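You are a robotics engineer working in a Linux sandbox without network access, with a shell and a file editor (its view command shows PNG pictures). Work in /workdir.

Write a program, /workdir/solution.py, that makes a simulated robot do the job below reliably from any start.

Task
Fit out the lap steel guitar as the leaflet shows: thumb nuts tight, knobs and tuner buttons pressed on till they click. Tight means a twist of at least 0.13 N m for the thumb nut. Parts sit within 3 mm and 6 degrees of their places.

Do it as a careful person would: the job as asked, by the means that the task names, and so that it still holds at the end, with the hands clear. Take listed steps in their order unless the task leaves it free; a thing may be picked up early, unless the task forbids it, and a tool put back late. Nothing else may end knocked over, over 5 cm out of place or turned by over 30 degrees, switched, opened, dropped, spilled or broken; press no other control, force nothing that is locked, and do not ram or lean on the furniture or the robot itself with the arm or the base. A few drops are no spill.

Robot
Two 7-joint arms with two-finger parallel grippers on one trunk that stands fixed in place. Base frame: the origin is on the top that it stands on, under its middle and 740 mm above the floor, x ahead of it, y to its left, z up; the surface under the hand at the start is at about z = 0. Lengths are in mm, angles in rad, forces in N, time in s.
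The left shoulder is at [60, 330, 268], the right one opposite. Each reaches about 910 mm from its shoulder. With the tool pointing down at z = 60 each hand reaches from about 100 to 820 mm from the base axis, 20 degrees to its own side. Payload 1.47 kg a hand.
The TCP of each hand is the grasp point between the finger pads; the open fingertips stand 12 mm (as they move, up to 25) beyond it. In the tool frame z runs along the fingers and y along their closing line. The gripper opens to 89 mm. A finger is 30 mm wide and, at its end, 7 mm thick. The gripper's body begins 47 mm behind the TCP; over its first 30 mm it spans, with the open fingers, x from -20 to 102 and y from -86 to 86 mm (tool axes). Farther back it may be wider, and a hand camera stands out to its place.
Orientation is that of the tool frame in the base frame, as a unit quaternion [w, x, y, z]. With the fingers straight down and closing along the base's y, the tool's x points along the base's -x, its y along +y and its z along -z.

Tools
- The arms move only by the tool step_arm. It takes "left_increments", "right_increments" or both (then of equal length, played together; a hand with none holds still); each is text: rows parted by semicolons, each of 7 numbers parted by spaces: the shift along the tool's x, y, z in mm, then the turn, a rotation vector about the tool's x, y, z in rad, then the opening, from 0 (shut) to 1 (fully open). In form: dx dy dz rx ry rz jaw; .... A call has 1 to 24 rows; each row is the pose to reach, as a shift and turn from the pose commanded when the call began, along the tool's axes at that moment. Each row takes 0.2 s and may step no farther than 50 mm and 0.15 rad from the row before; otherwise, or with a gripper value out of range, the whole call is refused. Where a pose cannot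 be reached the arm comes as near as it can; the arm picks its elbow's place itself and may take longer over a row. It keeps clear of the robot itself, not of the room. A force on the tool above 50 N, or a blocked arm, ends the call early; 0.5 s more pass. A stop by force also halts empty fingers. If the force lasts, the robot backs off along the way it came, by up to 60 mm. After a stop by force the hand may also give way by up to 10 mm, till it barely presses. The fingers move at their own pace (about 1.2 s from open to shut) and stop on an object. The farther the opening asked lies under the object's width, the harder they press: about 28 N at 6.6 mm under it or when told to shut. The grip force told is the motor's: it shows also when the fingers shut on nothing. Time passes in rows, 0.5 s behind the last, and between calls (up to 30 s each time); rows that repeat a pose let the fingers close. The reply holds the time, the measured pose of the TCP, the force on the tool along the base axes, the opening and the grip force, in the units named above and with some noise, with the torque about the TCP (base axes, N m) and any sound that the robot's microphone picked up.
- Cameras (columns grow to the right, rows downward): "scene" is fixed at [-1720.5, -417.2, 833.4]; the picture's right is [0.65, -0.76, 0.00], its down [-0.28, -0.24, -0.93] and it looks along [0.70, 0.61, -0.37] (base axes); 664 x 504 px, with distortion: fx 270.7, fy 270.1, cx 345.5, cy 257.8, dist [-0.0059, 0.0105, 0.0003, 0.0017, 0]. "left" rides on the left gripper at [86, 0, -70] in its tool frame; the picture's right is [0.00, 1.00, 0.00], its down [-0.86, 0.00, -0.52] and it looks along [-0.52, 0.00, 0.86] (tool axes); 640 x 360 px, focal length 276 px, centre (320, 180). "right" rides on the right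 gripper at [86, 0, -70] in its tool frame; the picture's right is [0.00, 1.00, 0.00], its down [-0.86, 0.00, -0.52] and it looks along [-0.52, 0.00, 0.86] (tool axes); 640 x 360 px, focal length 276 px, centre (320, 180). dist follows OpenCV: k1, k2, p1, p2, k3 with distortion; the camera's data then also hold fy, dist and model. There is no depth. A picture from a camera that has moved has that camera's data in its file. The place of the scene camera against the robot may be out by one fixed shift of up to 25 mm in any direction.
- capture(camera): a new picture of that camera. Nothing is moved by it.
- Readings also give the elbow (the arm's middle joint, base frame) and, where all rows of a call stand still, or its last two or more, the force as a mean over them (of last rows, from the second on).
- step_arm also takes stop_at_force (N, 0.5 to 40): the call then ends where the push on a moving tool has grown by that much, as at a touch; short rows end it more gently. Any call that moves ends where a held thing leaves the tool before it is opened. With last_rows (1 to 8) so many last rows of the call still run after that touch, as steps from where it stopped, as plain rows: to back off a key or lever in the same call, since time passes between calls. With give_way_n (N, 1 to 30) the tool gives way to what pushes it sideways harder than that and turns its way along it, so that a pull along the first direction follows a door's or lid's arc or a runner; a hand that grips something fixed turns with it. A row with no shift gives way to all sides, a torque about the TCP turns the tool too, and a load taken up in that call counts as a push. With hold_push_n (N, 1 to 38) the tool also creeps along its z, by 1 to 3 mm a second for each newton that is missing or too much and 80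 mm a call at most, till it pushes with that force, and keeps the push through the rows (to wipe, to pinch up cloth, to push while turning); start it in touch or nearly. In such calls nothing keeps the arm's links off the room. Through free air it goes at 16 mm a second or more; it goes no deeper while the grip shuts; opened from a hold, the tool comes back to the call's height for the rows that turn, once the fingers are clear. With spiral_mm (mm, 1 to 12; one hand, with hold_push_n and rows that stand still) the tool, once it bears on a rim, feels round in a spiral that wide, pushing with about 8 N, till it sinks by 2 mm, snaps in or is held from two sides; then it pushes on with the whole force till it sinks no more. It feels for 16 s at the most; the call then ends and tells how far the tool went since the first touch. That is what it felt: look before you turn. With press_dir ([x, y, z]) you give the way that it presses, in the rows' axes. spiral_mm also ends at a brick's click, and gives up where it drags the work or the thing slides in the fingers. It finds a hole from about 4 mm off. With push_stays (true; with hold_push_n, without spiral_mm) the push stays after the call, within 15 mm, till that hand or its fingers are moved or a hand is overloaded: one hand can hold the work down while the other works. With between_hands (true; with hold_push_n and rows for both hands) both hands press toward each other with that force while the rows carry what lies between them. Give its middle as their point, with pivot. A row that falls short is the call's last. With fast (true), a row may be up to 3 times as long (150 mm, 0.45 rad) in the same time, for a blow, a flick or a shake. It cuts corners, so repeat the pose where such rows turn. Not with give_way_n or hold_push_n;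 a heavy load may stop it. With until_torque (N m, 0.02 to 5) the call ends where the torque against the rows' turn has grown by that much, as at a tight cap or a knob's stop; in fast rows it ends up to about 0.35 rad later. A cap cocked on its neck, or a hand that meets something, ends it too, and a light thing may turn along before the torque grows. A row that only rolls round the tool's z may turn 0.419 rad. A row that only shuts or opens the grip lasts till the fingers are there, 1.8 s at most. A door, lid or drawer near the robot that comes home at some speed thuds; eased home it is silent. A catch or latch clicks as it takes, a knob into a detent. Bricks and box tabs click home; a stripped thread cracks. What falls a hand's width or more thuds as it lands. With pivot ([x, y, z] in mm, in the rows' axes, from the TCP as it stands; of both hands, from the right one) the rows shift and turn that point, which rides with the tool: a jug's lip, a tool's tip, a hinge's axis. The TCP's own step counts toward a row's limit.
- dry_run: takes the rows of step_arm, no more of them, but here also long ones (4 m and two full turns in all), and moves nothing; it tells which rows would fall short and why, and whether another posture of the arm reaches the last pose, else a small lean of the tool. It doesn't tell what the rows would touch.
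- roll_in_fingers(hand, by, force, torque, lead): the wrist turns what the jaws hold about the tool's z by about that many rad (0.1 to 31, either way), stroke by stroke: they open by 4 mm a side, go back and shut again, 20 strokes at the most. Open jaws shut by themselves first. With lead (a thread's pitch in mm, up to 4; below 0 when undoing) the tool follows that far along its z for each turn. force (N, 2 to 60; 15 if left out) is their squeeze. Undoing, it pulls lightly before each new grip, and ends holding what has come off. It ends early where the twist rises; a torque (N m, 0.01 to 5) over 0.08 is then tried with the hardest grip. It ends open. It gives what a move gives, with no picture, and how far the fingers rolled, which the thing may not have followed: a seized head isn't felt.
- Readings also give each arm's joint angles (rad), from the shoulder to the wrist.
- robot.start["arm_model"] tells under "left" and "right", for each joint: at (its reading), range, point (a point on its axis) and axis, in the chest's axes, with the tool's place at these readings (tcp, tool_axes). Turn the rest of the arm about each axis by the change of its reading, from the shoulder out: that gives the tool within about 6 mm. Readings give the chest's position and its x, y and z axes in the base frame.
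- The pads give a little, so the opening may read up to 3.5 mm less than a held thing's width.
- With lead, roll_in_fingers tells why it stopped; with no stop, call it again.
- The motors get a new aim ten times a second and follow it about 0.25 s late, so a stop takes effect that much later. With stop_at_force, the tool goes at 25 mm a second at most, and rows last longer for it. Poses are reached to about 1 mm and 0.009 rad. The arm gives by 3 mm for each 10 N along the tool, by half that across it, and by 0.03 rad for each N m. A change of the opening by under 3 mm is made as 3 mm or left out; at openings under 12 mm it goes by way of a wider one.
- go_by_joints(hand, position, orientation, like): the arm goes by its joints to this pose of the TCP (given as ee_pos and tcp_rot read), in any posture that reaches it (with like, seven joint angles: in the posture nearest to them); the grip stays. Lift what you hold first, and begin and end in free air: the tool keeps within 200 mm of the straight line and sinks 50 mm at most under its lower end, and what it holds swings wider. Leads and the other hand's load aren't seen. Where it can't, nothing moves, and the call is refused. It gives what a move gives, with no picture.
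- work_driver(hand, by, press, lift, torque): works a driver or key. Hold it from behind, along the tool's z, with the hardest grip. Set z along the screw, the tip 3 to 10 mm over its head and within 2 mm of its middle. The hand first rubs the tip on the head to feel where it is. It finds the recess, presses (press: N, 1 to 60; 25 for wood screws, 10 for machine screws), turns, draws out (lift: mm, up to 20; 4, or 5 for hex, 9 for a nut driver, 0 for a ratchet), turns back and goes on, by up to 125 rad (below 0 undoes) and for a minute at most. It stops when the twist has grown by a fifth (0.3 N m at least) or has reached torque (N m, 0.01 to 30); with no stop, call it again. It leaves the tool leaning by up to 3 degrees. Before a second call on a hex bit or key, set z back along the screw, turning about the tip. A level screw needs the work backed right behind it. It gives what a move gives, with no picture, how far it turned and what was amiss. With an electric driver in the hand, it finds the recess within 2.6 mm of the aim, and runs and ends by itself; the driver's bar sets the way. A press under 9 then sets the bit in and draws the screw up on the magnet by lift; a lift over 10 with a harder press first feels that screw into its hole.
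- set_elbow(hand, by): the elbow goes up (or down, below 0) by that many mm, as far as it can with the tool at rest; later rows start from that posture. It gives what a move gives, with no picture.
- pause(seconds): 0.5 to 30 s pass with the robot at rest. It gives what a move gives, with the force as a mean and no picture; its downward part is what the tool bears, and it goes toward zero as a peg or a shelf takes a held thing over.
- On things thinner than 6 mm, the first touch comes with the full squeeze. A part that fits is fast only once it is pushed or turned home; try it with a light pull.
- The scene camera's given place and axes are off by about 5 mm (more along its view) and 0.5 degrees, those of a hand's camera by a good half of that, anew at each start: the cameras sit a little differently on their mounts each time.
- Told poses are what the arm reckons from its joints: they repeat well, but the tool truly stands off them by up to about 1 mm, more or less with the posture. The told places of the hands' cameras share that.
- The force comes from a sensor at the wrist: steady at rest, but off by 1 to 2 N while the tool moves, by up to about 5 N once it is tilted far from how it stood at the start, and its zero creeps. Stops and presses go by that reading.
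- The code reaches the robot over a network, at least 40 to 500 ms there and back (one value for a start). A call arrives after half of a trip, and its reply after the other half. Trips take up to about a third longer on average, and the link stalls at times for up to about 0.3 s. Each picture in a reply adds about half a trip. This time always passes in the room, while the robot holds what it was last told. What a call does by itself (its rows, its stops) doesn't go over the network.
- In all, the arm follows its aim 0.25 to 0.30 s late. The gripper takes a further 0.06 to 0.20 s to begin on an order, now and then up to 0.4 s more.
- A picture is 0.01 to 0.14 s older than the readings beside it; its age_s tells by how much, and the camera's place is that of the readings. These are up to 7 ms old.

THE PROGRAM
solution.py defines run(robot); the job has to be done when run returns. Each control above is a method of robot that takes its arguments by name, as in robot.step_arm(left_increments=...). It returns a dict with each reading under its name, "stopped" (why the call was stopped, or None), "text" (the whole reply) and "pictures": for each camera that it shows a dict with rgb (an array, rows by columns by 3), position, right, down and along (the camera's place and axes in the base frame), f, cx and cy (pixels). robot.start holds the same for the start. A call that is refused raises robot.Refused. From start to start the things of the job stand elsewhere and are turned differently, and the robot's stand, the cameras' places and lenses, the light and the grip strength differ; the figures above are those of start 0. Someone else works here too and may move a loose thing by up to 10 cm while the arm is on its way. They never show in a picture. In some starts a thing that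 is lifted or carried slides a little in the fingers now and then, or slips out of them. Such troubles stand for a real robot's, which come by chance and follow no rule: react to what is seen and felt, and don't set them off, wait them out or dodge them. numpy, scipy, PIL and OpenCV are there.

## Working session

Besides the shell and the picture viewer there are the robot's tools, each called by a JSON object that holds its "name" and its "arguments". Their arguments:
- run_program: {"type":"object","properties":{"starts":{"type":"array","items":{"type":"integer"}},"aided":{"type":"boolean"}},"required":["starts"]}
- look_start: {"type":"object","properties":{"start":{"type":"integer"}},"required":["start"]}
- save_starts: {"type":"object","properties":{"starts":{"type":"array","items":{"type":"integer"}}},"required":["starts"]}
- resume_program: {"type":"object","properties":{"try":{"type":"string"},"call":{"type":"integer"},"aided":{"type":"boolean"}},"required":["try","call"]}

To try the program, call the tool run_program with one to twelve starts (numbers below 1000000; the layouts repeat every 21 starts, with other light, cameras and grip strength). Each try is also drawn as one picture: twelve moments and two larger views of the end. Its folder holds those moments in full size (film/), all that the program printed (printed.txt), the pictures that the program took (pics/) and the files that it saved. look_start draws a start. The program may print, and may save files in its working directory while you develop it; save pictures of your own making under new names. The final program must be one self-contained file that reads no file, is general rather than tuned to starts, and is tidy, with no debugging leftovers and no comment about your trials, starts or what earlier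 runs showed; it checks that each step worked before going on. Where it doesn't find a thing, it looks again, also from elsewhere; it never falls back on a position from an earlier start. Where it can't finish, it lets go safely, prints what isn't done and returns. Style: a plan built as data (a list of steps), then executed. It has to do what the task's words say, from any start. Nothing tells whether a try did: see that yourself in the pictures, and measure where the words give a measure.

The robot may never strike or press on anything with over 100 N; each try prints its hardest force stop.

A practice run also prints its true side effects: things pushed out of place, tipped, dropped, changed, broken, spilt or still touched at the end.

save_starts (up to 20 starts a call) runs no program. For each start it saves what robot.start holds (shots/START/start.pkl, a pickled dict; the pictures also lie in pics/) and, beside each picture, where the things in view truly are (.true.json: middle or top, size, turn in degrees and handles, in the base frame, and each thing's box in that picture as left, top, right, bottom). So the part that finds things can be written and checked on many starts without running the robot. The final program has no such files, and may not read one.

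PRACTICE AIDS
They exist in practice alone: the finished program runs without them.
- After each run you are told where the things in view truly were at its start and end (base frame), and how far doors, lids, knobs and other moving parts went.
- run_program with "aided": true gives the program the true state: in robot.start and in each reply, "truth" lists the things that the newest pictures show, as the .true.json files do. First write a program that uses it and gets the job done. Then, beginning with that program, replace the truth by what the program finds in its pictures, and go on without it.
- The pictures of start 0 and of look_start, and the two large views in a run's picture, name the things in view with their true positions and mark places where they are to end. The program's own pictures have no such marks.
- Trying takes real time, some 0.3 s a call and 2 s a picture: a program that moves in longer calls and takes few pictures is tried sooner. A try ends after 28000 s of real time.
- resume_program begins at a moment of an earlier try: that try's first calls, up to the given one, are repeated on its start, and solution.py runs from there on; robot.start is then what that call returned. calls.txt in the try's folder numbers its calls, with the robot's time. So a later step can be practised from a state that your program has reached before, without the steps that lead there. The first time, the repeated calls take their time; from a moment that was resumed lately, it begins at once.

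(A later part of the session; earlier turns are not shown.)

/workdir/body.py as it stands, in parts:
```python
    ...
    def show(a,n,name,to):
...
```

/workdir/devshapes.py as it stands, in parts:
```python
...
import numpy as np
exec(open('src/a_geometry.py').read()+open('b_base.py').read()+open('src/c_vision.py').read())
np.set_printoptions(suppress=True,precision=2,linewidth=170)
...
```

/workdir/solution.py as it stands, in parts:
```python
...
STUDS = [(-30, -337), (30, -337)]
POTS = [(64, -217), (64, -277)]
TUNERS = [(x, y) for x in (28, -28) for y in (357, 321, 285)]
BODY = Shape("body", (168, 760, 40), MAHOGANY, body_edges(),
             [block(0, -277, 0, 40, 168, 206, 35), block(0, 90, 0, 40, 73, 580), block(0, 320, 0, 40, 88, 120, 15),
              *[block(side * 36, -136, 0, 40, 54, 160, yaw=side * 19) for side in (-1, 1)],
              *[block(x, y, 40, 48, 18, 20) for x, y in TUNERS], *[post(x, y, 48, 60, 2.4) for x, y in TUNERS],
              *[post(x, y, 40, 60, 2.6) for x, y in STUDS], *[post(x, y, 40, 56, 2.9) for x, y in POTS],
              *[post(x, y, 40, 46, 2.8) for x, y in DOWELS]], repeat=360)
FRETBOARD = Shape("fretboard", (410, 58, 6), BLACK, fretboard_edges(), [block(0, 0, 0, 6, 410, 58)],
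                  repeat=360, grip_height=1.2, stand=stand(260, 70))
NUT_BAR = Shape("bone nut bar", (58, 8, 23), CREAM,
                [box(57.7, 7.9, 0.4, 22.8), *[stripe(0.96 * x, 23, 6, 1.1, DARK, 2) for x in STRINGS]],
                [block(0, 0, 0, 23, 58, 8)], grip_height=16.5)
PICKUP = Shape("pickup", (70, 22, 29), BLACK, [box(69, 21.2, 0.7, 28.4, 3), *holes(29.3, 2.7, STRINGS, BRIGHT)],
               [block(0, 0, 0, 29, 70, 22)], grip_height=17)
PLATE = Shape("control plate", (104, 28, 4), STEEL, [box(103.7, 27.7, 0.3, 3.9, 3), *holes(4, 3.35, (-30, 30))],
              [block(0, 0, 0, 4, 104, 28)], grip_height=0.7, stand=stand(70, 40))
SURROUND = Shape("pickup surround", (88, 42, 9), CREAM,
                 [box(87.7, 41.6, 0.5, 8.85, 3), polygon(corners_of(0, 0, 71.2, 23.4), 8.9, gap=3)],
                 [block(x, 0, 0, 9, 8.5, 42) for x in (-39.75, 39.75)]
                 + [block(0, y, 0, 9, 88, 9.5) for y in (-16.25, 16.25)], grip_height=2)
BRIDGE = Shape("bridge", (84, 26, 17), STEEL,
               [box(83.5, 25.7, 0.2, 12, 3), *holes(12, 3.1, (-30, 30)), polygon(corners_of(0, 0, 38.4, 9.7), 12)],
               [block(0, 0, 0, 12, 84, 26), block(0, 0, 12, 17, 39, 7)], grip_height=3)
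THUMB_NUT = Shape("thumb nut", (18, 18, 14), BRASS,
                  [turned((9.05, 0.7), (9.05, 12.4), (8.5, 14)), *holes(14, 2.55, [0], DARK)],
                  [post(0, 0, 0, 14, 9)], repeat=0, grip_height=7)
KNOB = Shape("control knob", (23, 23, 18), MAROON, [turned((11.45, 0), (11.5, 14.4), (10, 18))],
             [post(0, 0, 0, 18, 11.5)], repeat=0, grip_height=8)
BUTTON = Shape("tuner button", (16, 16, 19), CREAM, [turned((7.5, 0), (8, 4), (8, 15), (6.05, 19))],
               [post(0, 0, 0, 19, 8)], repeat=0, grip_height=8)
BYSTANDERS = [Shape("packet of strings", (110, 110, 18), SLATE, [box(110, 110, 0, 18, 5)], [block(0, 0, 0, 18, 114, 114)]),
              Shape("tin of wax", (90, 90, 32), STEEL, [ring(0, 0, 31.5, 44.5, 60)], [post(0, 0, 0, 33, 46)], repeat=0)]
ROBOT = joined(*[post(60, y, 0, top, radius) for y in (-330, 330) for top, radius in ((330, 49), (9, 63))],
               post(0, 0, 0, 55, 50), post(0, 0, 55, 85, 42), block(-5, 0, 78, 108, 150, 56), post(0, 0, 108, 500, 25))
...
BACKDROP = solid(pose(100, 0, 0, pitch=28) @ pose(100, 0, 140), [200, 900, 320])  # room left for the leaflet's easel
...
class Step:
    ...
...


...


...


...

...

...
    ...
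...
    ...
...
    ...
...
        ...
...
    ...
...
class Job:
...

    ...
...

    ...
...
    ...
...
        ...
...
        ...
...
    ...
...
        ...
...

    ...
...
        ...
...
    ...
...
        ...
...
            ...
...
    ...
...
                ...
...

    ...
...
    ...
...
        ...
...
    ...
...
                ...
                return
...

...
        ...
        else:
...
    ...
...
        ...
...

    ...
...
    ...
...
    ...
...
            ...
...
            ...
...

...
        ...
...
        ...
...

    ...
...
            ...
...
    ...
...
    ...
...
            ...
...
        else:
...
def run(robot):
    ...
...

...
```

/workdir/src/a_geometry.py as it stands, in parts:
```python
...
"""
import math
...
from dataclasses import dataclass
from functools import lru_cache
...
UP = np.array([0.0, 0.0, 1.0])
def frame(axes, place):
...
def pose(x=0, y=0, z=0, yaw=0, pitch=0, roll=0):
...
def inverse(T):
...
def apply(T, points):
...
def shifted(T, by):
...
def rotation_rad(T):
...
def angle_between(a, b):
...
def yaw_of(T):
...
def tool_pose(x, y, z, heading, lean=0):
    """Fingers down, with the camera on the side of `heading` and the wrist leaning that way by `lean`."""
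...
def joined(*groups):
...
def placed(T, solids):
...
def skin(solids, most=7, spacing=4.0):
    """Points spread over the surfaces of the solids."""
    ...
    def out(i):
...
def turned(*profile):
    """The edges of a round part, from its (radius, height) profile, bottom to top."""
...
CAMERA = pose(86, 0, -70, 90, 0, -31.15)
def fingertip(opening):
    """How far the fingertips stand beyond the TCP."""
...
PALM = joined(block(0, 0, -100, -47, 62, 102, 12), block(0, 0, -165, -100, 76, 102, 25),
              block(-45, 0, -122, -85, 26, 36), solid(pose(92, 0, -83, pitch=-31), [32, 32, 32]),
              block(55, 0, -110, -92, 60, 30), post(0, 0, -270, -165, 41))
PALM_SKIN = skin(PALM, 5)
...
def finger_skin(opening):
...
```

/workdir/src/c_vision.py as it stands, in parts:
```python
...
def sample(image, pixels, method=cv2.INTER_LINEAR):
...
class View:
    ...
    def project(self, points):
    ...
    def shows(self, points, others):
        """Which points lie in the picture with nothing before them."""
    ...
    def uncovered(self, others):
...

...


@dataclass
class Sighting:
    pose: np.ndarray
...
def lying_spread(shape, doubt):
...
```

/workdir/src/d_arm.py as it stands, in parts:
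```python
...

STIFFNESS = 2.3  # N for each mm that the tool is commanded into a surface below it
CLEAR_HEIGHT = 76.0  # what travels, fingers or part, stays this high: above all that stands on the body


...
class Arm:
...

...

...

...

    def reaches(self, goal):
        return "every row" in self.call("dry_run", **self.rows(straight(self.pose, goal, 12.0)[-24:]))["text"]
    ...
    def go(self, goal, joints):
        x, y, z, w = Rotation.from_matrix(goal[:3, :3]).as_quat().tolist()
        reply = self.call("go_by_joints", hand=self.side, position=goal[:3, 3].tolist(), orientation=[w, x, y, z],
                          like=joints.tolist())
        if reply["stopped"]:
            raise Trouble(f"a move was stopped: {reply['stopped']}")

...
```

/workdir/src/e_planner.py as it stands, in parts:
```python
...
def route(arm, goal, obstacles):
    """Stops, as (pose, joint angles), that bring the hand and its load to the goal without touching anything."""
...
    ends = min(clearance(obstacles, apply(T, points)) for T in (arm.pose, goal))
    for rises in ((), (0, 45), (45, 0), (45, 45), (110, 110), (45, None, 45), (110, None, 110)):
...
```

```bash
cd /workdir; cat > src/f_job.py <<'E'


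# -------------------------------------------------------------------------------------------------------- plan


@dataclass(eq=False)
class Step:
    shape: Shape
    seat: np.ndarray  # the part's final pose on the body
    entry: float  # how far above its seat the part first meets what it goes onto
    rest: float = 0.0  # how far above its seat it stays until it is fastened
    fasten: str = None
    needs: Shape = None

    def __str__(self):
        return f"the {self.shape.name} at ({self.seat[0, 3]:.0f}, {self.seat[1, 3]:.0f}) on the body"


PLAN = [
    Step(FRETBOARD, pose(0, 32.5, 40, 90), entry=6),
    Step(NUT_BAR, pose(0, 245, 32), entry=8),
    Step(PICKUP, pose(0, -273, 26), entry=14),
    Step(PLATE, pose(64, -247, 40, 90), entry=16),
    Step(SURROUND, pose(0, -273, 40), entry=15, needs=PICKUP),
    Step(BRIDGE, pose(0, -337, 40), entry=20),
    *[Step(THUMB_NUT, pose(x, y, 52), entry=8, rest=6.5, fasten="screw", needs=BRIDGE) for x, y in STUDS],
    *[Step(KNOB, pose(x, y, 45), entry=11, rest=0.6, fasten="press", needs=PLATE) for x, y in POTS],
    *[Step(BUTTON, pose(x, y, 49), entry=11, rest=1.2, fasten="press") for x, y in TUNERS],
]

# Viewpoints are (x, y, z, heading, lean) of the left hand; the right hand takes their mirror images.
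PARKING = (250, 560, 260, 50, 0)
VIEWPOINTS = [[(290, y, 230, 0, -10) for y in (450, 300, 150, 0)],
              [(350, 520, 210, 30, 0), (340, 370, 200, -25, -10), (330, 220, 200, 25, -5), (300, 70, 200, -25, 0)],
              [(380, 480, 300, 0, -20), (400, 260, 300, 0, -15), (390, 40, 300, -20, -20)]]
SEARCH_ORDER = [FRETBOARD, SURROUND, PICKUP, BRIDGE, PLATE, NUT_BAR, KNOB, THUMB_NUT, BUTTON]
TABLE_AREA, RELAY_AREA = (0, -640, 620, 660), (100, -400, 340, 400)
ATTEMPTS = 5
TIME_LIMIT = 3600.0  # s
TIGHT_TORQUE, THREAD_PITCH = 0.2, 1.0  # N m, mm
HARDEST_PRESS = 40.0


# ------------------------------------------------------------------------------------------------------- bench


def offset(a, b):
    """How far two poses are apart: in mm, and in degrees."""
    return np.linalg.norm(a[:3, 3] - b[:3, 3]), math.degrees(np.linalg.norm(rotation_rad(inverse(a) @ b)))


def around(T, reach):
    return (*(T[:2, 3] - reach), *(T[:2, 3] + reach))


def locate_twice(shape, guess, view, others, narrow, wide, axes=np.eye(3)):
    """The sighting close to the guess, unless one farther off fits clearly better."""
    close = locate(shape, guess, [view], others, narrow, axes)
    far = locate(shape, locate(shape, guess, [view], others, wide, axes).pose, [view], others, narrow, axes)
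    return far if far.fit > close.fit + 0.07 and far.share > 0.6 * close.share else close


class Bench:
    """What is known about the things on the table. It is kept up to date from the pictures."""

    def __init__(self):
        self.body, self.backdrop, self.scenery = None, joined(), joined()
        self.loose, self.fitted = [], {}

    def things(self, without=None):
        """The solids of all that stands on the table or on the body."""
        parts = [self.body, *self.loose, *self.fitted.values()]
        return joined(ROBOT, self.scenery, *[part.solids for part in parts if part not in (None, without)])

    def obstacles(self, without=None):
        return joined(self.things(without), self.backdrop)

    def missing(self, shape):
        wanted = sum(step.shape is shape and step not in self.fitted for step in PLAN)
        return wanted - sum(part.shape is shape for part in self.loose)

    def find_body(self, views, others):
        guesses = patches(BODY, pose(), views, [view.uncovered(others) for view in views], (100, -700, 760, 700), 2)
        sightings = [locate(BODY, guess, views, others, [8, 8, 0.02, 0.01, 0.01, 1.2]) for guess in guesses]
        sightings = [locate(BODY, s.pose, views, others, [2, 2, 0.02, 0.01, 0.01, 0.3]) for s in sightings]
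        return max(sightings, key=lambda s: s.fit * min(s.share, 1), default=Sighting(pose()))

    def find_scenery(self, views):
        facing = self.body.pose if self.body.pose[0, 0] > 0 else self.body.pose @ pose(yaw=180)
        self.backdrop = placed(facing, BACKDROP)
        for shape in BYSTANDERS:
            for sighting in find(shape, views, self.things(), (100, -760, 620, 760), [pose()]):
                self.scenery = joined(self.scenery, placed(sighting.pose, shape.solids))

    def find_parts(self, views, shapes):
        for shape in shapes:
            count = self.missing(shape)
            for sighting in find(shape, views, self.things(), TABLE_AREA, rests_of(shape), count) if count > 0 else []:
                self.loose.append(Part(shape, sighting.pose))
                if sighting.pose[2, 3] > 6 and shape.stand is not None:
                    self.scenery = joined(self.scenery, placed(shifted(sighting.pose, -12 * UP), shape.stand))

    def follow_loose(self, part, view):
        """Corrects the poses of a loose part and its neighbours from a near view. Forgets the part if it is gone."""
        for other in self.loose:
            if other is not part and math.dist(other.pose[:2, 3], part.pose[:2, 3]) < 90:
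                sighting = locate(other.shape, other.pose, [view], self.things(other), lying_spread(other.shape, 1))
                other.pose = sighting.pose if sighting.score > 0.55 else other.pose
        shape = part.shape
        found = find(shape, [view], self.things(part), around(part.pose, 130), rests_of(shape), 2, [part.pose])
        if not found:
            self.loose.remove(part)
            return
        part.pose = min((T for sighting in found for T in alike(shape, sighting.pose)),
                        key=lambda T: sum(offset(T, part.pose)))

    def follow_held(self, grip, view):
        """Corrects how a part sits in the fingers, where it may have slid or turned."""
        part, tool = grip.part, view.tool
        sighting = locate_twice(part.shape, tool @ inverse(grip.hold), view, joined(), [0.7, 0.3, 0.4, 0.2, 0.7, 0.3],
                                [5, 0.3, 5, 0.2, 7, 0.3], tool[:3, :3])
        part.pose = sighting.pose
        grip.hold = inverse(part.pose) @ tool

    def follow_body(self, view):
        """Corrects the pose of the body, and with it those of the parts on it."""
        others = self.things(self.body)
        sighting = locate_twice(BODY, self.body.pose, view, others, [1.2, 1.2, 0.3, 0.03, 0.03, 0.15],
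                                [7, 7, 0.3, 0.03, 0.03, 1])
        if sighting.fit < 0.4:
            sighting = self.find_body([view], others)
        if sighting.fit < 0.4:
            raise Trouble("the body is not to be seen")
        level = pose(*sighting.pose[:3, 3], yaw_of(sighting.pose))
        for part in self.fitted.values():
            part.pose = level @ inverse(self.body.pose) @ part.pose
        self.body.pose = level

    def in_place(self, step, view):
        """Whether the view shows the step's part where it was put."""
        part = self.fitted[step]
        sighting = locate(part.shape, part.pose, [view], self.things(part), [1, 1, 1, 1, 1, 0.7])
        away, turn = offset(sighting.pose, part.pose)
        return sighting.fit > 0.35 and away < 2.5 and turn < 4


def rests_of(shape):
    """The ways in which a shape may lie about."""
    return [pose()] if shape.stand is None else [pose(z=12), pose()]


# --------------------------------------------------------------------------------------------------------- job


class Job:
    """Carries out the steps of the plan. One arm works at a time while the other stays parked."""

    def __init__(self, robot):
        self.arms = [Arm(robot, side) for side in ("left", "right")]
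        self.bench = Bench()
        self.grips, self.shunned = {}, []

    # ---- getting about

    def check_time(self):
        if max(arm.time for arm in self.arms) > TIME_LIMIT:
            raise Trouble("time is up")

    def travel(self, arm, goal):
        away, turn = offset(arm.pose, goal)
        if away < 100 and turn < 4:
            if not arm.move(goal):
                raise Trouble("a move was stopped")
            return
        hands = [placed(other.pose, PALM) for other in self.arms if other is not arm]
        for stop in route(arm, goal, joined(self.bench.obstacles(arm.load and arm.load.part), *hands)):
            arm.go(*stop)

    def park(self, arm):
        if not arm.parked:
            self.travel(arm, arm.mirrored(*PARKING))
            arm.parked = True

    def bring(self, arm, goal):
        for other in self.arms:
            if other is not arm:
                self.park(other)
        arm.parked = False
        self.travel(arm, goal)

    def clear_out(self):
        """Parks both arms, in the order that works."""
        for arm in self.arms * 2:
            with suppress(Trouble):
                self.park(arm)

    # ---- looking

    def look_from(self, arm, poses):
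        views = []
        arm.set_jaw(0)
        for T in poses:
            with suppress(Trouble):
                self.bring(arm, T)
                views.append(arm.look())
        return views

    def look_about(self, round_number, arms):
        viewpoints = VIEWPOINTS[round_number % len(VIEWPOINTS)]
        return [view for arm in arms for view in self.look_from(arm, [arm.mirrored(*point) for point in viewpoints])]

    def survey(self, round_number):
        """Finds the body and the parts, and with the body's help how each camera sits on its hand."""
        bench = self.bench = Bench()
        self.clear_out()
        views = self.look_about(round_number, self.arms)
        for arm in self.arms:
            arm.table_colour = table_colour([view for view in views if view.arm is arm])
        sighting = bench.find_body(views, ROBOT)
        if sighting.fit < 0.2:
            raise Trouble("the body was not found")
        bench.body = Part(BODY, sighting.pose)
        bench.find_scenery(views)

        ends, near = sorted(apply(sighting.pose, [[15, -290, 125], [0, 325, 125]]).tolist(), key=lambda p: p[1]), []
        for arm, end in zip(self.arms[::-1], ends):
            near += self.look_from(arm, [tool_pose(*end, heading) for heading in (-70, 0, 70)])
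        for doubt in (3.5, 1):
            bench.body.pose = calibrate(BODY, bench.body.pose, near + views, ROBOT, doubt)
        fits = [locate(BODY, bench.body.pose, [view], ROBOT, [0.5, 0.5, 0.3, 0.03, 0.03, 0.05]).fit for view in near]
        if sum(fit > 0.45 for fit in fits) < 5:
            raise Trouble("the views of the body do not agree")
        bench.find_parts(views, SEARCH_ORDER)
        if any(bench.missing(shape) for shape in SEARCH_ORDER):
            bench.find_parts(views + self.look_about(round_number + 1, self.arms), SEARCH_ORDER)

    def search(self, shape):
        """Looks for parts of a shape from ever new places, till there is one."""
        for round_number in range(len(VIEWPOINTS)):
            for arm in sorted(self.arms, key=lambda arm: arm.parked):
                if any(part.shape is shape for part in self.bench.loose):
                    return
                self.bench.find_parts(self.look_about(round_number, [arm]), SEARCH_ORDER)
        if not any(part.shape is shape for part in self.bench.loose):
            raise Trouble(f"no {shape.name} was found")

    # ---- taking

    def choose(self, step):
        """The best grip on a part for the step, and its pose on the body; None if it has to be regripped first."""
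        self.search(step.shape)
        bench, options = self.bench, []
        for part in bench.loose:
            if part.shape is step.shape:
                grips = [grip for arm in self.arms for grip in possible_grips(arm, part)]
                for grip in grips:
                    grip.cost += 1.0 * grip.arm.parked
                    grip.cost += sum(8 for arm, T in self.shunned if arm is grip.arm and max(offset(T, grip.tool)) < 22)
                options.append(best_grip(grips, bench.body.pose @ step.seat, bench.obstacles(part),
                                         12 if step.shape.round else 25))
        _, grip, goal = min(options, key=lambda option: option[0])
        if grip is None:
            raise Trouble(f"there is no room to grip the {step.shape.name}")
        return grip, goal if goal is None else inverse(bench.body.pose) @ goal

    def still_there(self, grip, leeway):
        """Looks at the part. Tells whether it lies within the leeway (mm and degrees) of where it was."""
        before = grip.part.pose
        self.bench.follow_loose(grip.part, grip.arm.look())
        return grip.part in self.bench.loose and max(offset(before, grip.part.pose)) < leeway

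    def take(self, grip):
        """Picks a part up. Tells False, with the hand clear, if the part does not lie where it was thought to."""
        arm, part = grip.arm, grip.part
        self.bring(arm, grip.start)
        arm.set_jaw(grip.opening)
        if not self.still_there(grip, 4) or pick_cost(grip, self.bench.obstacles(part)) == NO_WAY:
            return False
        arm.set_jaw(grip.opening)
        arm.move(grip.start)
        if not arm.reaches(grip.tool):
            raise Trouble("the part is out of reach")
        if not arm.move(grip.tool, 5, stop_at_force=5):
            if offset(arm.pose, grip.tool)[0] > 2.5:
                raise Trouble("the fingers met something on the way down")
            arm.shift(0.7 * UP)
        if not self.still_there(grip, 2.5):
            arm.rise(grip.way)
            return False

        arm.set_jaw(0)
        if not -4.5 < arm.opening - grip.width < 1.5:
            arm.set_jaw(grip.opening)
            raise Trouble("the fingers did not close on the part")
        x, _, z = (inverse(grip.tool) @ arm.pose)[:3, 3]
        grip.hold = grip.hold @ pose(x, 0, z)
        arm.load = grip
        arm.rise(grip.way)
        return True

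    def fetch(self, step):
        """Gets a part for the step into a hand that can bring it to its seat."""
        for _ in range(10):
            self.check_time()
            grip, seat = self.choose(step)
            self.shunned.append((grip.arm, grip.tool))
            taken = self.take(grip)
            self.shunned.pop()
            if taken and seat is not None:
                return grip, seat
            if taken:
                self.set_aside(grip, step)
        raise Trouble(f"the {step.shape.name} could not be got into a good grip")

    # ---- setting down

    def lower(self, grip, T, entry, rest=0.0):
        """Lowers a held part toward the pose T till it bears on something. Tells how far above its rest it stays."""
        arm = grip.arm
        near = shifted(T, (entry + 3) * UP) @ grip.hold
        arm.move(above(T, grip.hold))
        if arm.move(near, 5, stop_at_force=4) and offset(arm.pose, near)[0] > 0.3:
            arm.move(near)
        for force in (3, 7):
            arm.move(shifted(T, (rest - 6) * UP) @ grip.hold, 1.5, stop_at_force=force)
            gap = (arm.pose @ inverse(grip.hold))[2, 3] - T[2, 3] - rest
            if gap < 1.2:
                break
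        return gap

    def let_go(self, grip):
        arm = grip.arm
        grip.part.pose, arm.load = arm.pose @ inverse(grip.hold), None
        arm.set_jaw(grip.width + 8)
        arm.rise(grip.way, CLEAR_HEIGHT + 8)

    def set_aside(self, grip, step):
        """Puts a held part down on a free spot of the table."""
        bench, arm, part = self.bench, grip.arm, grip.part
        bench.follow_held(grip, arm.look())
        spot = free_spot(grip, self.arms, bench.body.pose @ step.seat, bench.obstacles(part), RELAY_AREA)
        if spot is None:
            raise Trouble("there is no free spot on the table")
        self.bring(arm, above(spot, grip.hold))
        if self.lower(grip, spot, entry=3) > 3:
            raise Trouble("the part met something on its way down to the table")
        self.let_go(grip)
        part.pose = pose(*part.pose[:2, 3], 0, yaw_of(part.pose))

    def line_up(self, grip, seat):
        """Brings a held part over its seat. A long part hides the body, and is held to one side for the look."""
        bench, arm = self.bench, grip.arm
        aside = [-75 * (grip.part.shape.size[0] > 200), 0, 0]
        for _ in range(4):
            outlook = shifted(above(bench.body.pose @ seat, grip.hold), aside)
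            self.bring(arm, outlook)
            view = arm.look()
            bench.follow_held(grip, view)
            bench.follow_body(view)
            if max(offset(outlook, shifted(above(bench.body.pose @ seat, grip.hold), aside))) < 5:
                return
        raise Trouble("the part and its seat do not keep still")

    def set_in(self, step, grip, seat):
        bench, arm = self.bench, grip.arm
        arm.clicked = False
        for attempt in range(4):
            self.line_up(grip, seat)
            T = bench.body.pose @ seat
            gap = self.lower(grip, T, step.entry, step.rest)
            if gap > 1.2 and attempt:
                arm.follow([arm.pose] * 2, hold_push_n=8, spiral_mm=3)
                gap = (arm.pose @ inverse(grip.hold))[2, 3] - T[2, 3] - step.rest
            if self.start_thread(grip) if step.fasten == "screw" else gap < 1.2:
                break
            arm.rise(UP)
        else:
            raise Trouble(f"the {step.shape.name} does not go onto its seat")
        self.let_go(grip)
        bench.loose.remove(grip.part)
        grip.part.pose = shifted(T, step.rest * UP)
        bench.fitted[step], self.grips[step] = grip.part, grip
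        self.check(step)

    def check(self, step):
        """Looks whether the step's part is where it was put, from a second place too. If not, it counts as lost."""
        bench, arm = self.bench, self.grips[step].arm
        for turn in (0, 40, -80):
            if turn:
                self.bring(arm, shifted(arm.pose, 15 * UP) @ pose(yaw=turn))
            view = arm.look()
            with suppress(Trouble):
                bench.follow_body(view)
            if bench.in_place(step, view):
                return
        del bench.fitted[step]
        raise Trouble(f"the {step.shape.name} is not in its place")

    # ---- fastening

    def start_thread(self, grip):
        """Turns a held nut a little way onto its stud. Tells whether it then withstands a light pull."""
        arm = grip.arm
        nut = arm.pose @ inverse(grip.hold)
        arm.follow([nut @ pose(yaw=-turn) @ grip.hold for turn in range(8, 137, 8)], hold_push_n=3)
        return not arm.shift(5 * UP, 0.8, stop_at_force=3)

    def over(self, step, tips, opening):
        """Brings the hand over a fitted part. Gives the pose with the fingertips `tips` mm above the part's seat."""
        arm, part = self.grips[step].arm, self.bench.fitted[step]
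        heading = yaw_of(part.pose @ self.grips[step].hold)
        x, y, z = (self.bench.body.pose @ step.seat)[:3, 3]
        self.bring(arm, tool_pose(x, y, CLEAR_HEIGHT + 8 + fingertip(opening), heading))
        arm.set_jaw(opening)
        return arm, tool_pose(x, y, z + tips + fingertip(opening), heading)

    def screw(self, step):
        arm, T = self.over(step, step.rest + step.shape.grip_height, step.shape.size[0] + 8)
        for _ in range(6):
            if not arm.move(frame(arm.pose[:3, :3], T[:3, 3]), 5, stop_at_force=5):
                raise Trouble("the fingers met something on the way to the nut")
            reply = arm.call("roll_in_fingers", hand=arm.side, by=31, force=15, torque=TIGHT_TORQUE, lead=THREAD_PITCH / 2)
            arm.jaw = arm.opening
            if reply["stopped"]:
                break
            T[2, 3] = max(T[2, 3] - 3, step.seat[2, 3] + 9 + fingertip(arm.opening))
        arm.rise(UP, CLEAR_HEIGHT + 8)
        if "twist" not in (reply["stopped"] or ""):
            self.check(step)
            raise Trouble("the nut did not come tight")

    def press(self, step):
        """Presses on top of a part with shut fingers till it clicks, and takes off any sideways push meanwhile."""
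        arm, T = self.over(step, step.shape.size[2], 0)
        if arm.clicked:
            return
        unloaded = arm.force
        if arm.move(shifted(T, -5 * UP), 2, stop_at_force=3) or arm.pose[2, 3] - T[2, 3] > step.rest + 3:
            raise Trouble("the top of the part is not where it should be")
        for _ in range(12):
            force = arm.force - unloaded
            if arm.clicked or force[2] > HARDEST_PRESS:
                break
            arm.shift([*(0.25 * force[:2]), -min(7, HARDEST_PRESS + 3 - force[2]) / STIFFNESS])
        arm.shift(10 * UP)
        arm.rise(UP, CLEAR_HEIGHT + 8)
        if not arm.clicked:
            raise Trouble("no click was heard")

    # ---- the steps

    def carry_out(self, step):
        """Tells whether the step got done."""
        self.shunned = []
        for _ in range(ATTEMPTS):
            try:
                self.check_time()
                if step not in self.bench.fitted:
                    self.set_in(step, *self.fetch(step))
                if step.fasten:
                    getattr(self, step.fasten)(step)
                    self.bench.fitted[step].pose = shifted(self.bench.body.pose @ step.seat, 0 * UP)
                    self.check(step)
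                return True
            except Trouble as trouble:
                print(f"Trouble with {step}: {trouble}.")
                self.recover(step)
        return False

    def recover(self, step):
        """Gets the hands up and empty."""
        for arm in self.arms:
            grip = arm.load
            with suppress(Trouble):
                arm.rise(-arm.pose[:3, 2])
                if grip and arm.opening > grip.width - 4.5:
                    self.set_aside(grip, step)
                elif grip:
                    arm.load = None
                    self.bench.loose.remove(grip.part)

    def work(self):
        """Runs the plan, and gives the steps that are not done."""
        for round_number in range(len(VIEWPOINTS)):
            try:
                self.survey(round_number)
                break
            except Trouble as trouble:
                print(f"Trouble with the survey: {trouble}.")
        else:
            return PLAN
        undone = []
        for step in PLAN:
            if any(other.shape is step.needs for other in undone) or not self.carry_out(step):
                undone.append(step)
        return undone


def run(robot):
    job = Job(robot)
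    undone = job.work()
    job.clear_out()
    print("\n".join(f"Not done: {step}." for step in undone) or "The guitar is fitted out.")
E
python3 - <<'E'
p='src/a_geometry.py'; s=open(p).read()
s=s.replace("import math\nfrom dataclasses","import math\nfrom contextlib import suppress\nfrom dataclasses")
open(p,'w').write(s)
p='src/c_vision.py'; s=open(p).read()
s=s.replace('''@dataclass
class Sighting:''','''def table_colour(views):
    """The colour in which one camera sees the table."""
    grid = np.array([[x, y, 0] for x in range(100, 331, 10) for y in range(-450, 451, 10)], float)
    seen = [sample(view.colour, view.project(grid)[None])[0][view.shows(grid, ROBOT)] for view in views]
    if sum(map(len, seen)) < 100:
        raise Trouble("too little of the table was seen")
    return np.median(np.vstack(seen), 0)


@dataclass
class Sighting:''')
open(p,'w').write(s)
p='src/d_arm.py'; s=open(p).read()
s=s.replace('''STIFFNESS = 2.3  # N for each mm that the tool is commanded into a surface below it
''','''STIFFNESS = 2.3  # N for each mm that the tool is commanded into a surface below it
CLEAR_HEIGHT = 76.0  # what travels, fingers or part, stays this high: above all that stands on the body
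''')
s=s.replace('''    def reaches(self, goal):''','''    def rise(self, way, height=CLEAR_HEIGHT):
        """Backs away along the given direction till the fingers and their load are at the height."""
        lowest = apply(self.pose, self.outline())[:, 2].min()
        if lowest < height - 2 and not self.shift(way * (height - lowest) / way[2], 20):
            raise Trouble("the hand was stopped on its way up")

    def outline(self):
        """Points on the fingers and on their load, in the tool frame."""
        load = [apply(inverse(self.load.hold), self.load.part.shape.skin[::5])] if self.load else []
        return np.vstack([finger_skin(round(self.opening))[::3], *load])

    def mirrored(self, x, y, z, heading, lean):
        """This hand's counterpart to a pose of the left hand."""
        return tool_pose(x, self.outward * y, z, self.outward * heading, lean)

    def reaches(self, goal):''')
s=s.replace("        self.parked = False\n        reply = self.call(\"go_by","        reply = self.call(\"go_by")
open(p,'w').write(s)
p='src/e_planner.py'; s=open(p).read()
s=s.replace("CLEAR_HEIGHT = 76.0  # what travels, fingers or part, stays this high: above all that stands on the body\n","")
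s=s.replace('''    points = [finger_skin(round(arm.opening))[::3], PALM_SKIN[::2]]
    if arm.load:
        points.append(apply(inverse(arm.load.hold), arm.load.part.shape.skin[::5]))
    points = np.vstack(points)
    front = tool_pose(320, arm.outward * 220, 220, 0)
''','''    points = np.vstack([arm.outline(), PALM_SKIN[::2]])
    front = arm.mirrored(320, 220, 220, 0, 0)
''')
open(p,'w').write(s)
E
cat > dev.py <<'E'


# ===== practice wrapper (never part of the final program) =====
import pickle as _pk, time as _tm, traceback as _tb, sys as _sys
np.set_printoptions(suppress=True, precision=2, linewidth=200)
_S = dict(n=0, t=0.0, pic=0, truth=[], job=None, t0=_tm.time())
class _Budget(BaseException): pass
def _log(*a): print('[%3d %6.1f]' % (_S['n'], _S['t']), *a, flush=True)
def _p(T): return '(%.1f %.1f %.1f y%.1f t%.1f)' % (*T[:3, 3], yaw_of(T), min(angle_between(T[:3, 2], UP), angle_between(T[:3, 2], -UP)))
def _err(shape, T):
    name = 'lap steel body' if shape is BODY else shape.name
    c = apply(T, [0, 0, 30] if shape is BODY else shape.middle); L = [t for t in _S['truth'] or [] if t['name'] == name]
    if not L: return ''
    t = min(L, key=lambda t: np.linalg.norm(c - t['centre']))
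    return 'err%s tilt %s' % ((c - t['centre']).round(1), t['tilt'])
class _Bot:
    def __init__(s, r): s.r = r; s.start = r.start; s.Refused = r.Refused; _S['t'] = r.start['time']
    def __getattr__(s, name):
        def f(**kw):
            _S['n'] += 1
            if _S['n'] > 1100 or _S['t'] > DEV_TIME: raise _Budget()
            try: r = getattr(s.r, name)(**kw)
            except s.Refused as e: _log('REFUSED', name, str(e)[:300]); _S['n'] -= 1; raise
            if r.get('time'): _S['t'] = r['time']
            if r.get('pictures'): _S['truth'] = r.get('truth'); _S['last'] = r['pictures']
            x = ' | '.join(l for l in r['text'].split('\n') if not l.split(':')[0].startswith(('left_', 'right_', 'chest', 'time', 'stops so far')) and 'allow a turn' not in l and 'head pan' not in l and 'every row is in' not in l)
            if name != 'capture' and x.strip(' |') and not ('changed by as much' in x and len(x) < 220 and 'heard' not in x): _log('  ~', name, x[:400])
            return r
        return f
def _wrap(cls, name, show):
    g = getattr(cls, name)
    def f(self, *a, **k):
        c = _tm.process_time()
        try: out = g(self, *a, **k)
        except Trouble as e: _log('  !', name, e); raise
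        m = show(self, out, *a, **k); c = _tm.process_time() - c
        if m is not None: _log(' ', name, m, '(cpu %.1f)' % c if c > 1.5 else '')
        return out
    setattr(cls, name, f)
def _look(arm, view):
    _S['pic'] += 1; b = _S['job'].bench; pic = _S['last'][arm.side]
    st = lambda p: (p.shape.name, p.pose)
    _pk.dump(dict(pic=pic, side=arm.side, opening=arm.opening, mount=arm.mount, bias=arm.camera_bias, table=arm.table_colour, truth=_S['truth'], n=_S['n'],
                  body=b.body and b.body.pose, loose=[st(p) for p in b.loose], fitted=[st(p) for p in b.fitted.values()], scenery=b.scenery,
                  load=arm.load and (arm.load.part.shape.name, arm.load.hold)), open('v%03d.pkl' % _S['n'], 'wb'))
_wrap(Arm, 'look', _look)
_wrap(Arm, 'go', lambda arm, o, goal, q: None if np.abs(q - arm.joints).max() < .2 and offset(goal, arm.pose)[0] < 2 else '%s %s wanted %s got %s %s' % (arm.side, _p(goal), q, arm.joints, _p(arm.pose)))
_loc2 = locate_twice
def locate_twice(shape, guess, view, others, narrow, wide, axes=np.eye(3)):
    s = _loc2(shape, guess, view, others, narrow, wide, axes); m = shape.middle if shape is not BODY else apply(inverse(guess), view.tool[:3, 3] * [1, 1, 0] + [0, 0, 40])
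    _log('    see', shape.name, 'fit %.2f share %.2f' % (s.fit, s.share), 'd', (apply(s.pose, m) - apply(guess, m)) @ axes, np.degrees(rotation_rad(s.pose @ inverse(guess))) @ axes, _err(shape, s.pose)); return s
_find = find
def find(shape, views, *a, **k):
    F = _find(shape, views, *a, **k)
    _log('    find', shape.name, len(views), ' ; '.join('%s %.2f(f%.2f s%.2f c%.2f) %s' % (_p(s.pose), s.score, s.fit, s.share, s.colour, _err(shape, s.pose)) for s in F)); return F
def _inplace(b, ok, step, view):
    part = b.fitted[step]; s = locate(part.shape, part.pose, [view], b.things(part), [1, 1, 1, 1, 1, 0.7])
    return '%s fit %.2f share %.2f col %.2f d %s %.1fdeg %s' % (ok, s.fit, s.share, s.colour, s.pose[:3, 3] - part.pose[:3, 3], offset(s.pose, part.pose)[1], _err(part.shape, part.pose))
_wrap(Bench, 'in_place', _inplace)
_wrap(Bench, 'find_body', lambda b, s, *a: '%s fit %.2f share %.2f %s' % (_p(s.pose), s.fit, s.share, _err(BODY, s.pose)))
_wrap(Job, 'survey', lambda j, o, *a: 'body %s %s mounts %s' % (_p(j.bench.body.pose), _err(BODY, j.bench.body.pose), [(inverse(CAMERA) @ a.mount)[:3, 3] for a in j.arms]))
_wrap(Job, 'choose', lambda j, o, step: '%s %s at %s tool %s lean %d w %d open %d %s' % (o[0].arm.side, step.shape.name, _p(o[0].part.pose), _p(o[0].tool), o[0].lean, o[0].width, o[0].opening, 'RELAY' if o[1] is None else ''))
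_wrap(Job, 'take', lambda j, o, g: '%s opening %.1f' % (o, g.arm.opening))
_wrap(Job, 'lower', lambda j, gap, g, T, *a, **k: 'gap %.2f at %s off %s F %s%s' % (gap, _p(T), (g.arm.pose @ inverse(g.hold))[:2, 3] - T[:2, 3], g.arm.force, '  <<<<< HIGH' if gap > 1.2 else ''))
_wrap(Job, 'start_thread', lambda j, o, g: '%s bottom %.1f F %s' % (o, (g.arm.pose @ inverse(g.hold))[2, 3], g.arm.force))
_wrap(Job, 'carry_out', lambda j, o, step: '%s %s  ======== real %.0f s' % (step, o, _tm.time() - _S['t0']))
_shift = Arm.shift
def _sh(arm, by, *a, **k):
    o = _shift(arm, by, *a, **k)
    if _sys._getframe(1).f_code.co_name == 'press': _log('      press', _p(arm.pose), arm.force)
    return o
Arm.shift = _sh
_init = Job.__init__
def _i(j, r): _init(j, r); _S['job'] = j
Job.__init__ = _i
_run = run
DEV_TIME = 2200
def run(robot):
    try: _run(_Bot(robot))
    except _Budget: print('BUDGET EXHAUSTED')
    _log('end; real %.0f s' % (_tm.time() - _S['t0']))
E
cat > build.sh <<'E'
#!/bin/bash
cd /workdir; cat src/[a-f]_*.py > solution.py
[ "$1" = dev ] && cat dev.py >> solution.py
[ -n "$2" ] && cat "$2" >> solution.py
python3 -c "import solution" && wc -l solution.py
E
chmod +x build.sh; ./build.sh dev; python3 -m pyflakes solution.py 2>/dev/null | head
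```

```text
1577 solution.py
```

{"name": "run_program", "arguments": {"starts": [0], "aided": true}}

```text
start 0: the program ran to its end; ended at 1926 s after 1101 calls; force stops 0; side effects: steel button4 is still touched; picture: runs/021_start0/film.png
truly, at the start (base frame, mm): fretboard middle [260.0, 235.0, 15.0], turned -90.0 degrees; pickup middle [246.0, -41.0, 15.0], turned -8.0 degrees; pickup surround middle [226.0, -165.0, 5.0], turned 6.0 degrees; control plate middle [118.0, -142.0, 14.0], turned -66.0 degrees; bridge middle [259.0, -269.0, 9.0], turned 1.0 degrees; lap steel body middle [372.0, 55.0, 30.0], turned -90.0 degrees; leaflet middle [597.0, 153.0, 133.0], turned -89.0 degrees; long batten rest middle [260.0, 235.0, 6.0], turned -90.0 degrees; tin of wax middle [330.0, -470.0, 16.0], turned -90.0 degrees; short batten rest middle [118.0, -142.0, 6.0], turned -66.0 degrees
truly, at the end (base frame, mm): fretboard middle [372.0, 88.0, 43.0], turned -90.0 degrees; bone nut bar middle [372.0, 300.0, 44.0], turned -90.0 degrees; pickup surround middle [373.0, -218.0, 45.0], turned -90.0 degrees; bridge middle [259.0, -269.0, 9.0], turned 1.0 degrees; tuner button middle [137.0, 286.0, 10.0], turned -89.0 degrees; tuner button middle [155.0, 349.0, 10.0], turned -77.0 degrees; tuner button middle [96.0, 159.0, 10.0], turned -121.0 degrees; tuner button middle [400.0, 412.0, 59.0], turned 2.0 degrees; tuner button middle [193.0, 185.0, 86.0], turned -96.0 degrees; tuner button middle [400.0, 376.0, 59.0], turned 66.0 degrees; long batten rest middle [260.0, 235.0, 6.0], turned -90.0 degrees; packet of strings middle [330.0, 570.0, 9.0], turned -82.0 degrees; lap steel body middle [372.0, 55.0, 30.0], turned -90.0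 degrees; short batten rest middle [118.0, -142.0, 6.0], turned -66.0 degrees; leaflet middle [597.0, 153.0, 133.0], turned -89.0 degrees; banded pack of coasters middle [340.0, 870.0, 12.0], turned -90.0 degrees
 0.79(f0.79 s1.00 c0.80) err[ 0.2 -0.5 -0.4] tilt 0
[1068 1873.4]     find tuner button 1 (178.3 84.1 -0.0 y0.0 t0.0) 0.62(f0.62 s0.94 c0.70) err[ 0.3 -0.9 -0.5] tilt 0
[1070 1877.8]   take True opening 15.7 
[1072 1880.2]     see tuner button fit 0.86 share 0.67 d [-0.4  -0.2  -0.32] [-0.02  1.05  0.  ] err[0.1 0.1 0. ] tilt 1
[1072 1880.2]     see body fit 0.81 share 1.12 d [-0.46 -0.2   0.11] [ 0.01 -0.   -0.01] 
[1076 1887.7]   lower gap 0.33 at (399.8 375.7 48.8 y120.0 t0.0) off [0.27 0.31] F [0.2 0.  0.1] 
[1079 1890.5]     see body fit 0.80 share 1.10 d [ 0.04  0.22 -0.1 ] [-0.  0. -0.] 
[1079 1890.5]   in_place True fit 0.87 share 0.96 col 0.98 d [0.1  0.43 1.34] 0.5deg err[-0.2 -0.  -0.6] tilt 0 
[1083 1897.9]       press (400.2 375.7 93.5 y60.0 t0.2) [-2.5 -0.7  6.7]
[1084 1899.0]       press (400.2 375.8 93.4 y60.0 t0.2) [-3.5 -1.3 12.5]
[1085 1900.2]       press (400.4 375.6 93.4 y60.0 t0.2) [-5.2 -0.4 18.6]
[1086 1901.3]   ~ step_arm heard: snap
[1086 1901.3]       press (400.2 375.9 92.4 y60.0 t0.5) [-5.9 -1.1 22.9]
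[1087 1902.4]       press (397.5 375.3 92.7 y60.0 t0.1) [ 1.5 -0.1  1.9]
[1089 1903.7]     see body fit 0.81 share 1.25 d [ 0.04 -0.15  0.27] [0.01 0.   0.02] 
[1089 1903.7]   in_place True fit 0.87 share 0.57 col 0.85 d [0.22 0.42 1.04] 0.4deg err[-0.1 -0.2 -0.6] tilt 0 
[1089 1903.7]   carry_out the tuner button at (28, 321) on the body True  ======== real 1630 s (cpu 2.3)
[1089 1903.7]   choose right tuner button at (95.5 157.9 0.0 y0.0 t0.0) tool (95.5 157.9 33.0 y90.0 t0.0) lean 0 w 16 open 32 RELAY 
[1091 1907.8] REFUSED go_by_joints it found no way there; nothing moved
[1090 1907.8]   ! go go_by_joints was refused: it found no way there; nothing moved
[1090 1907.8]   ! take go_by_joints was refused: it found no way there; nothing moved
Trouble with the tuner button at (28, 285) on the body: go_by_joints was refused: it found no way there; nothing moved.
[1090 1907.8]   choose right tuner button at (192.8 184.3 0.0 y-0.0 t0.0) tool (192.8 184.3 33.0 y75.0 t0.0) lean 0 w 16 open 32 RELAY 
[1093 1915.1]     find tuner button 1 (193.1 184.6 0.0 y-0.0 t0.0) 0.83(f0.83 s1.00 c0.94) err[ 0.1 -0.4 -0.5] tilt 0
[1097 1921.1]     find tuner button 1 (193.4 184.9 0.0 y-0.0 t0.0) 0.72(f0.72 s0.93 c0.98) err[ 0.4 -0.1 -0.5] tilt 0
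[1099 1925.3]   take True opening 15.7 
[1100 1925.3]     see tuner button fit 0.80 share 0.67 d [-0.71  0.3   0.13] [0.08 0.5  0.  ] err[ 0.8 -0.4 -0.2] tilt 0
BUDGET EXHAUSTED
[1101 1925.3] end; real 1650 s
```

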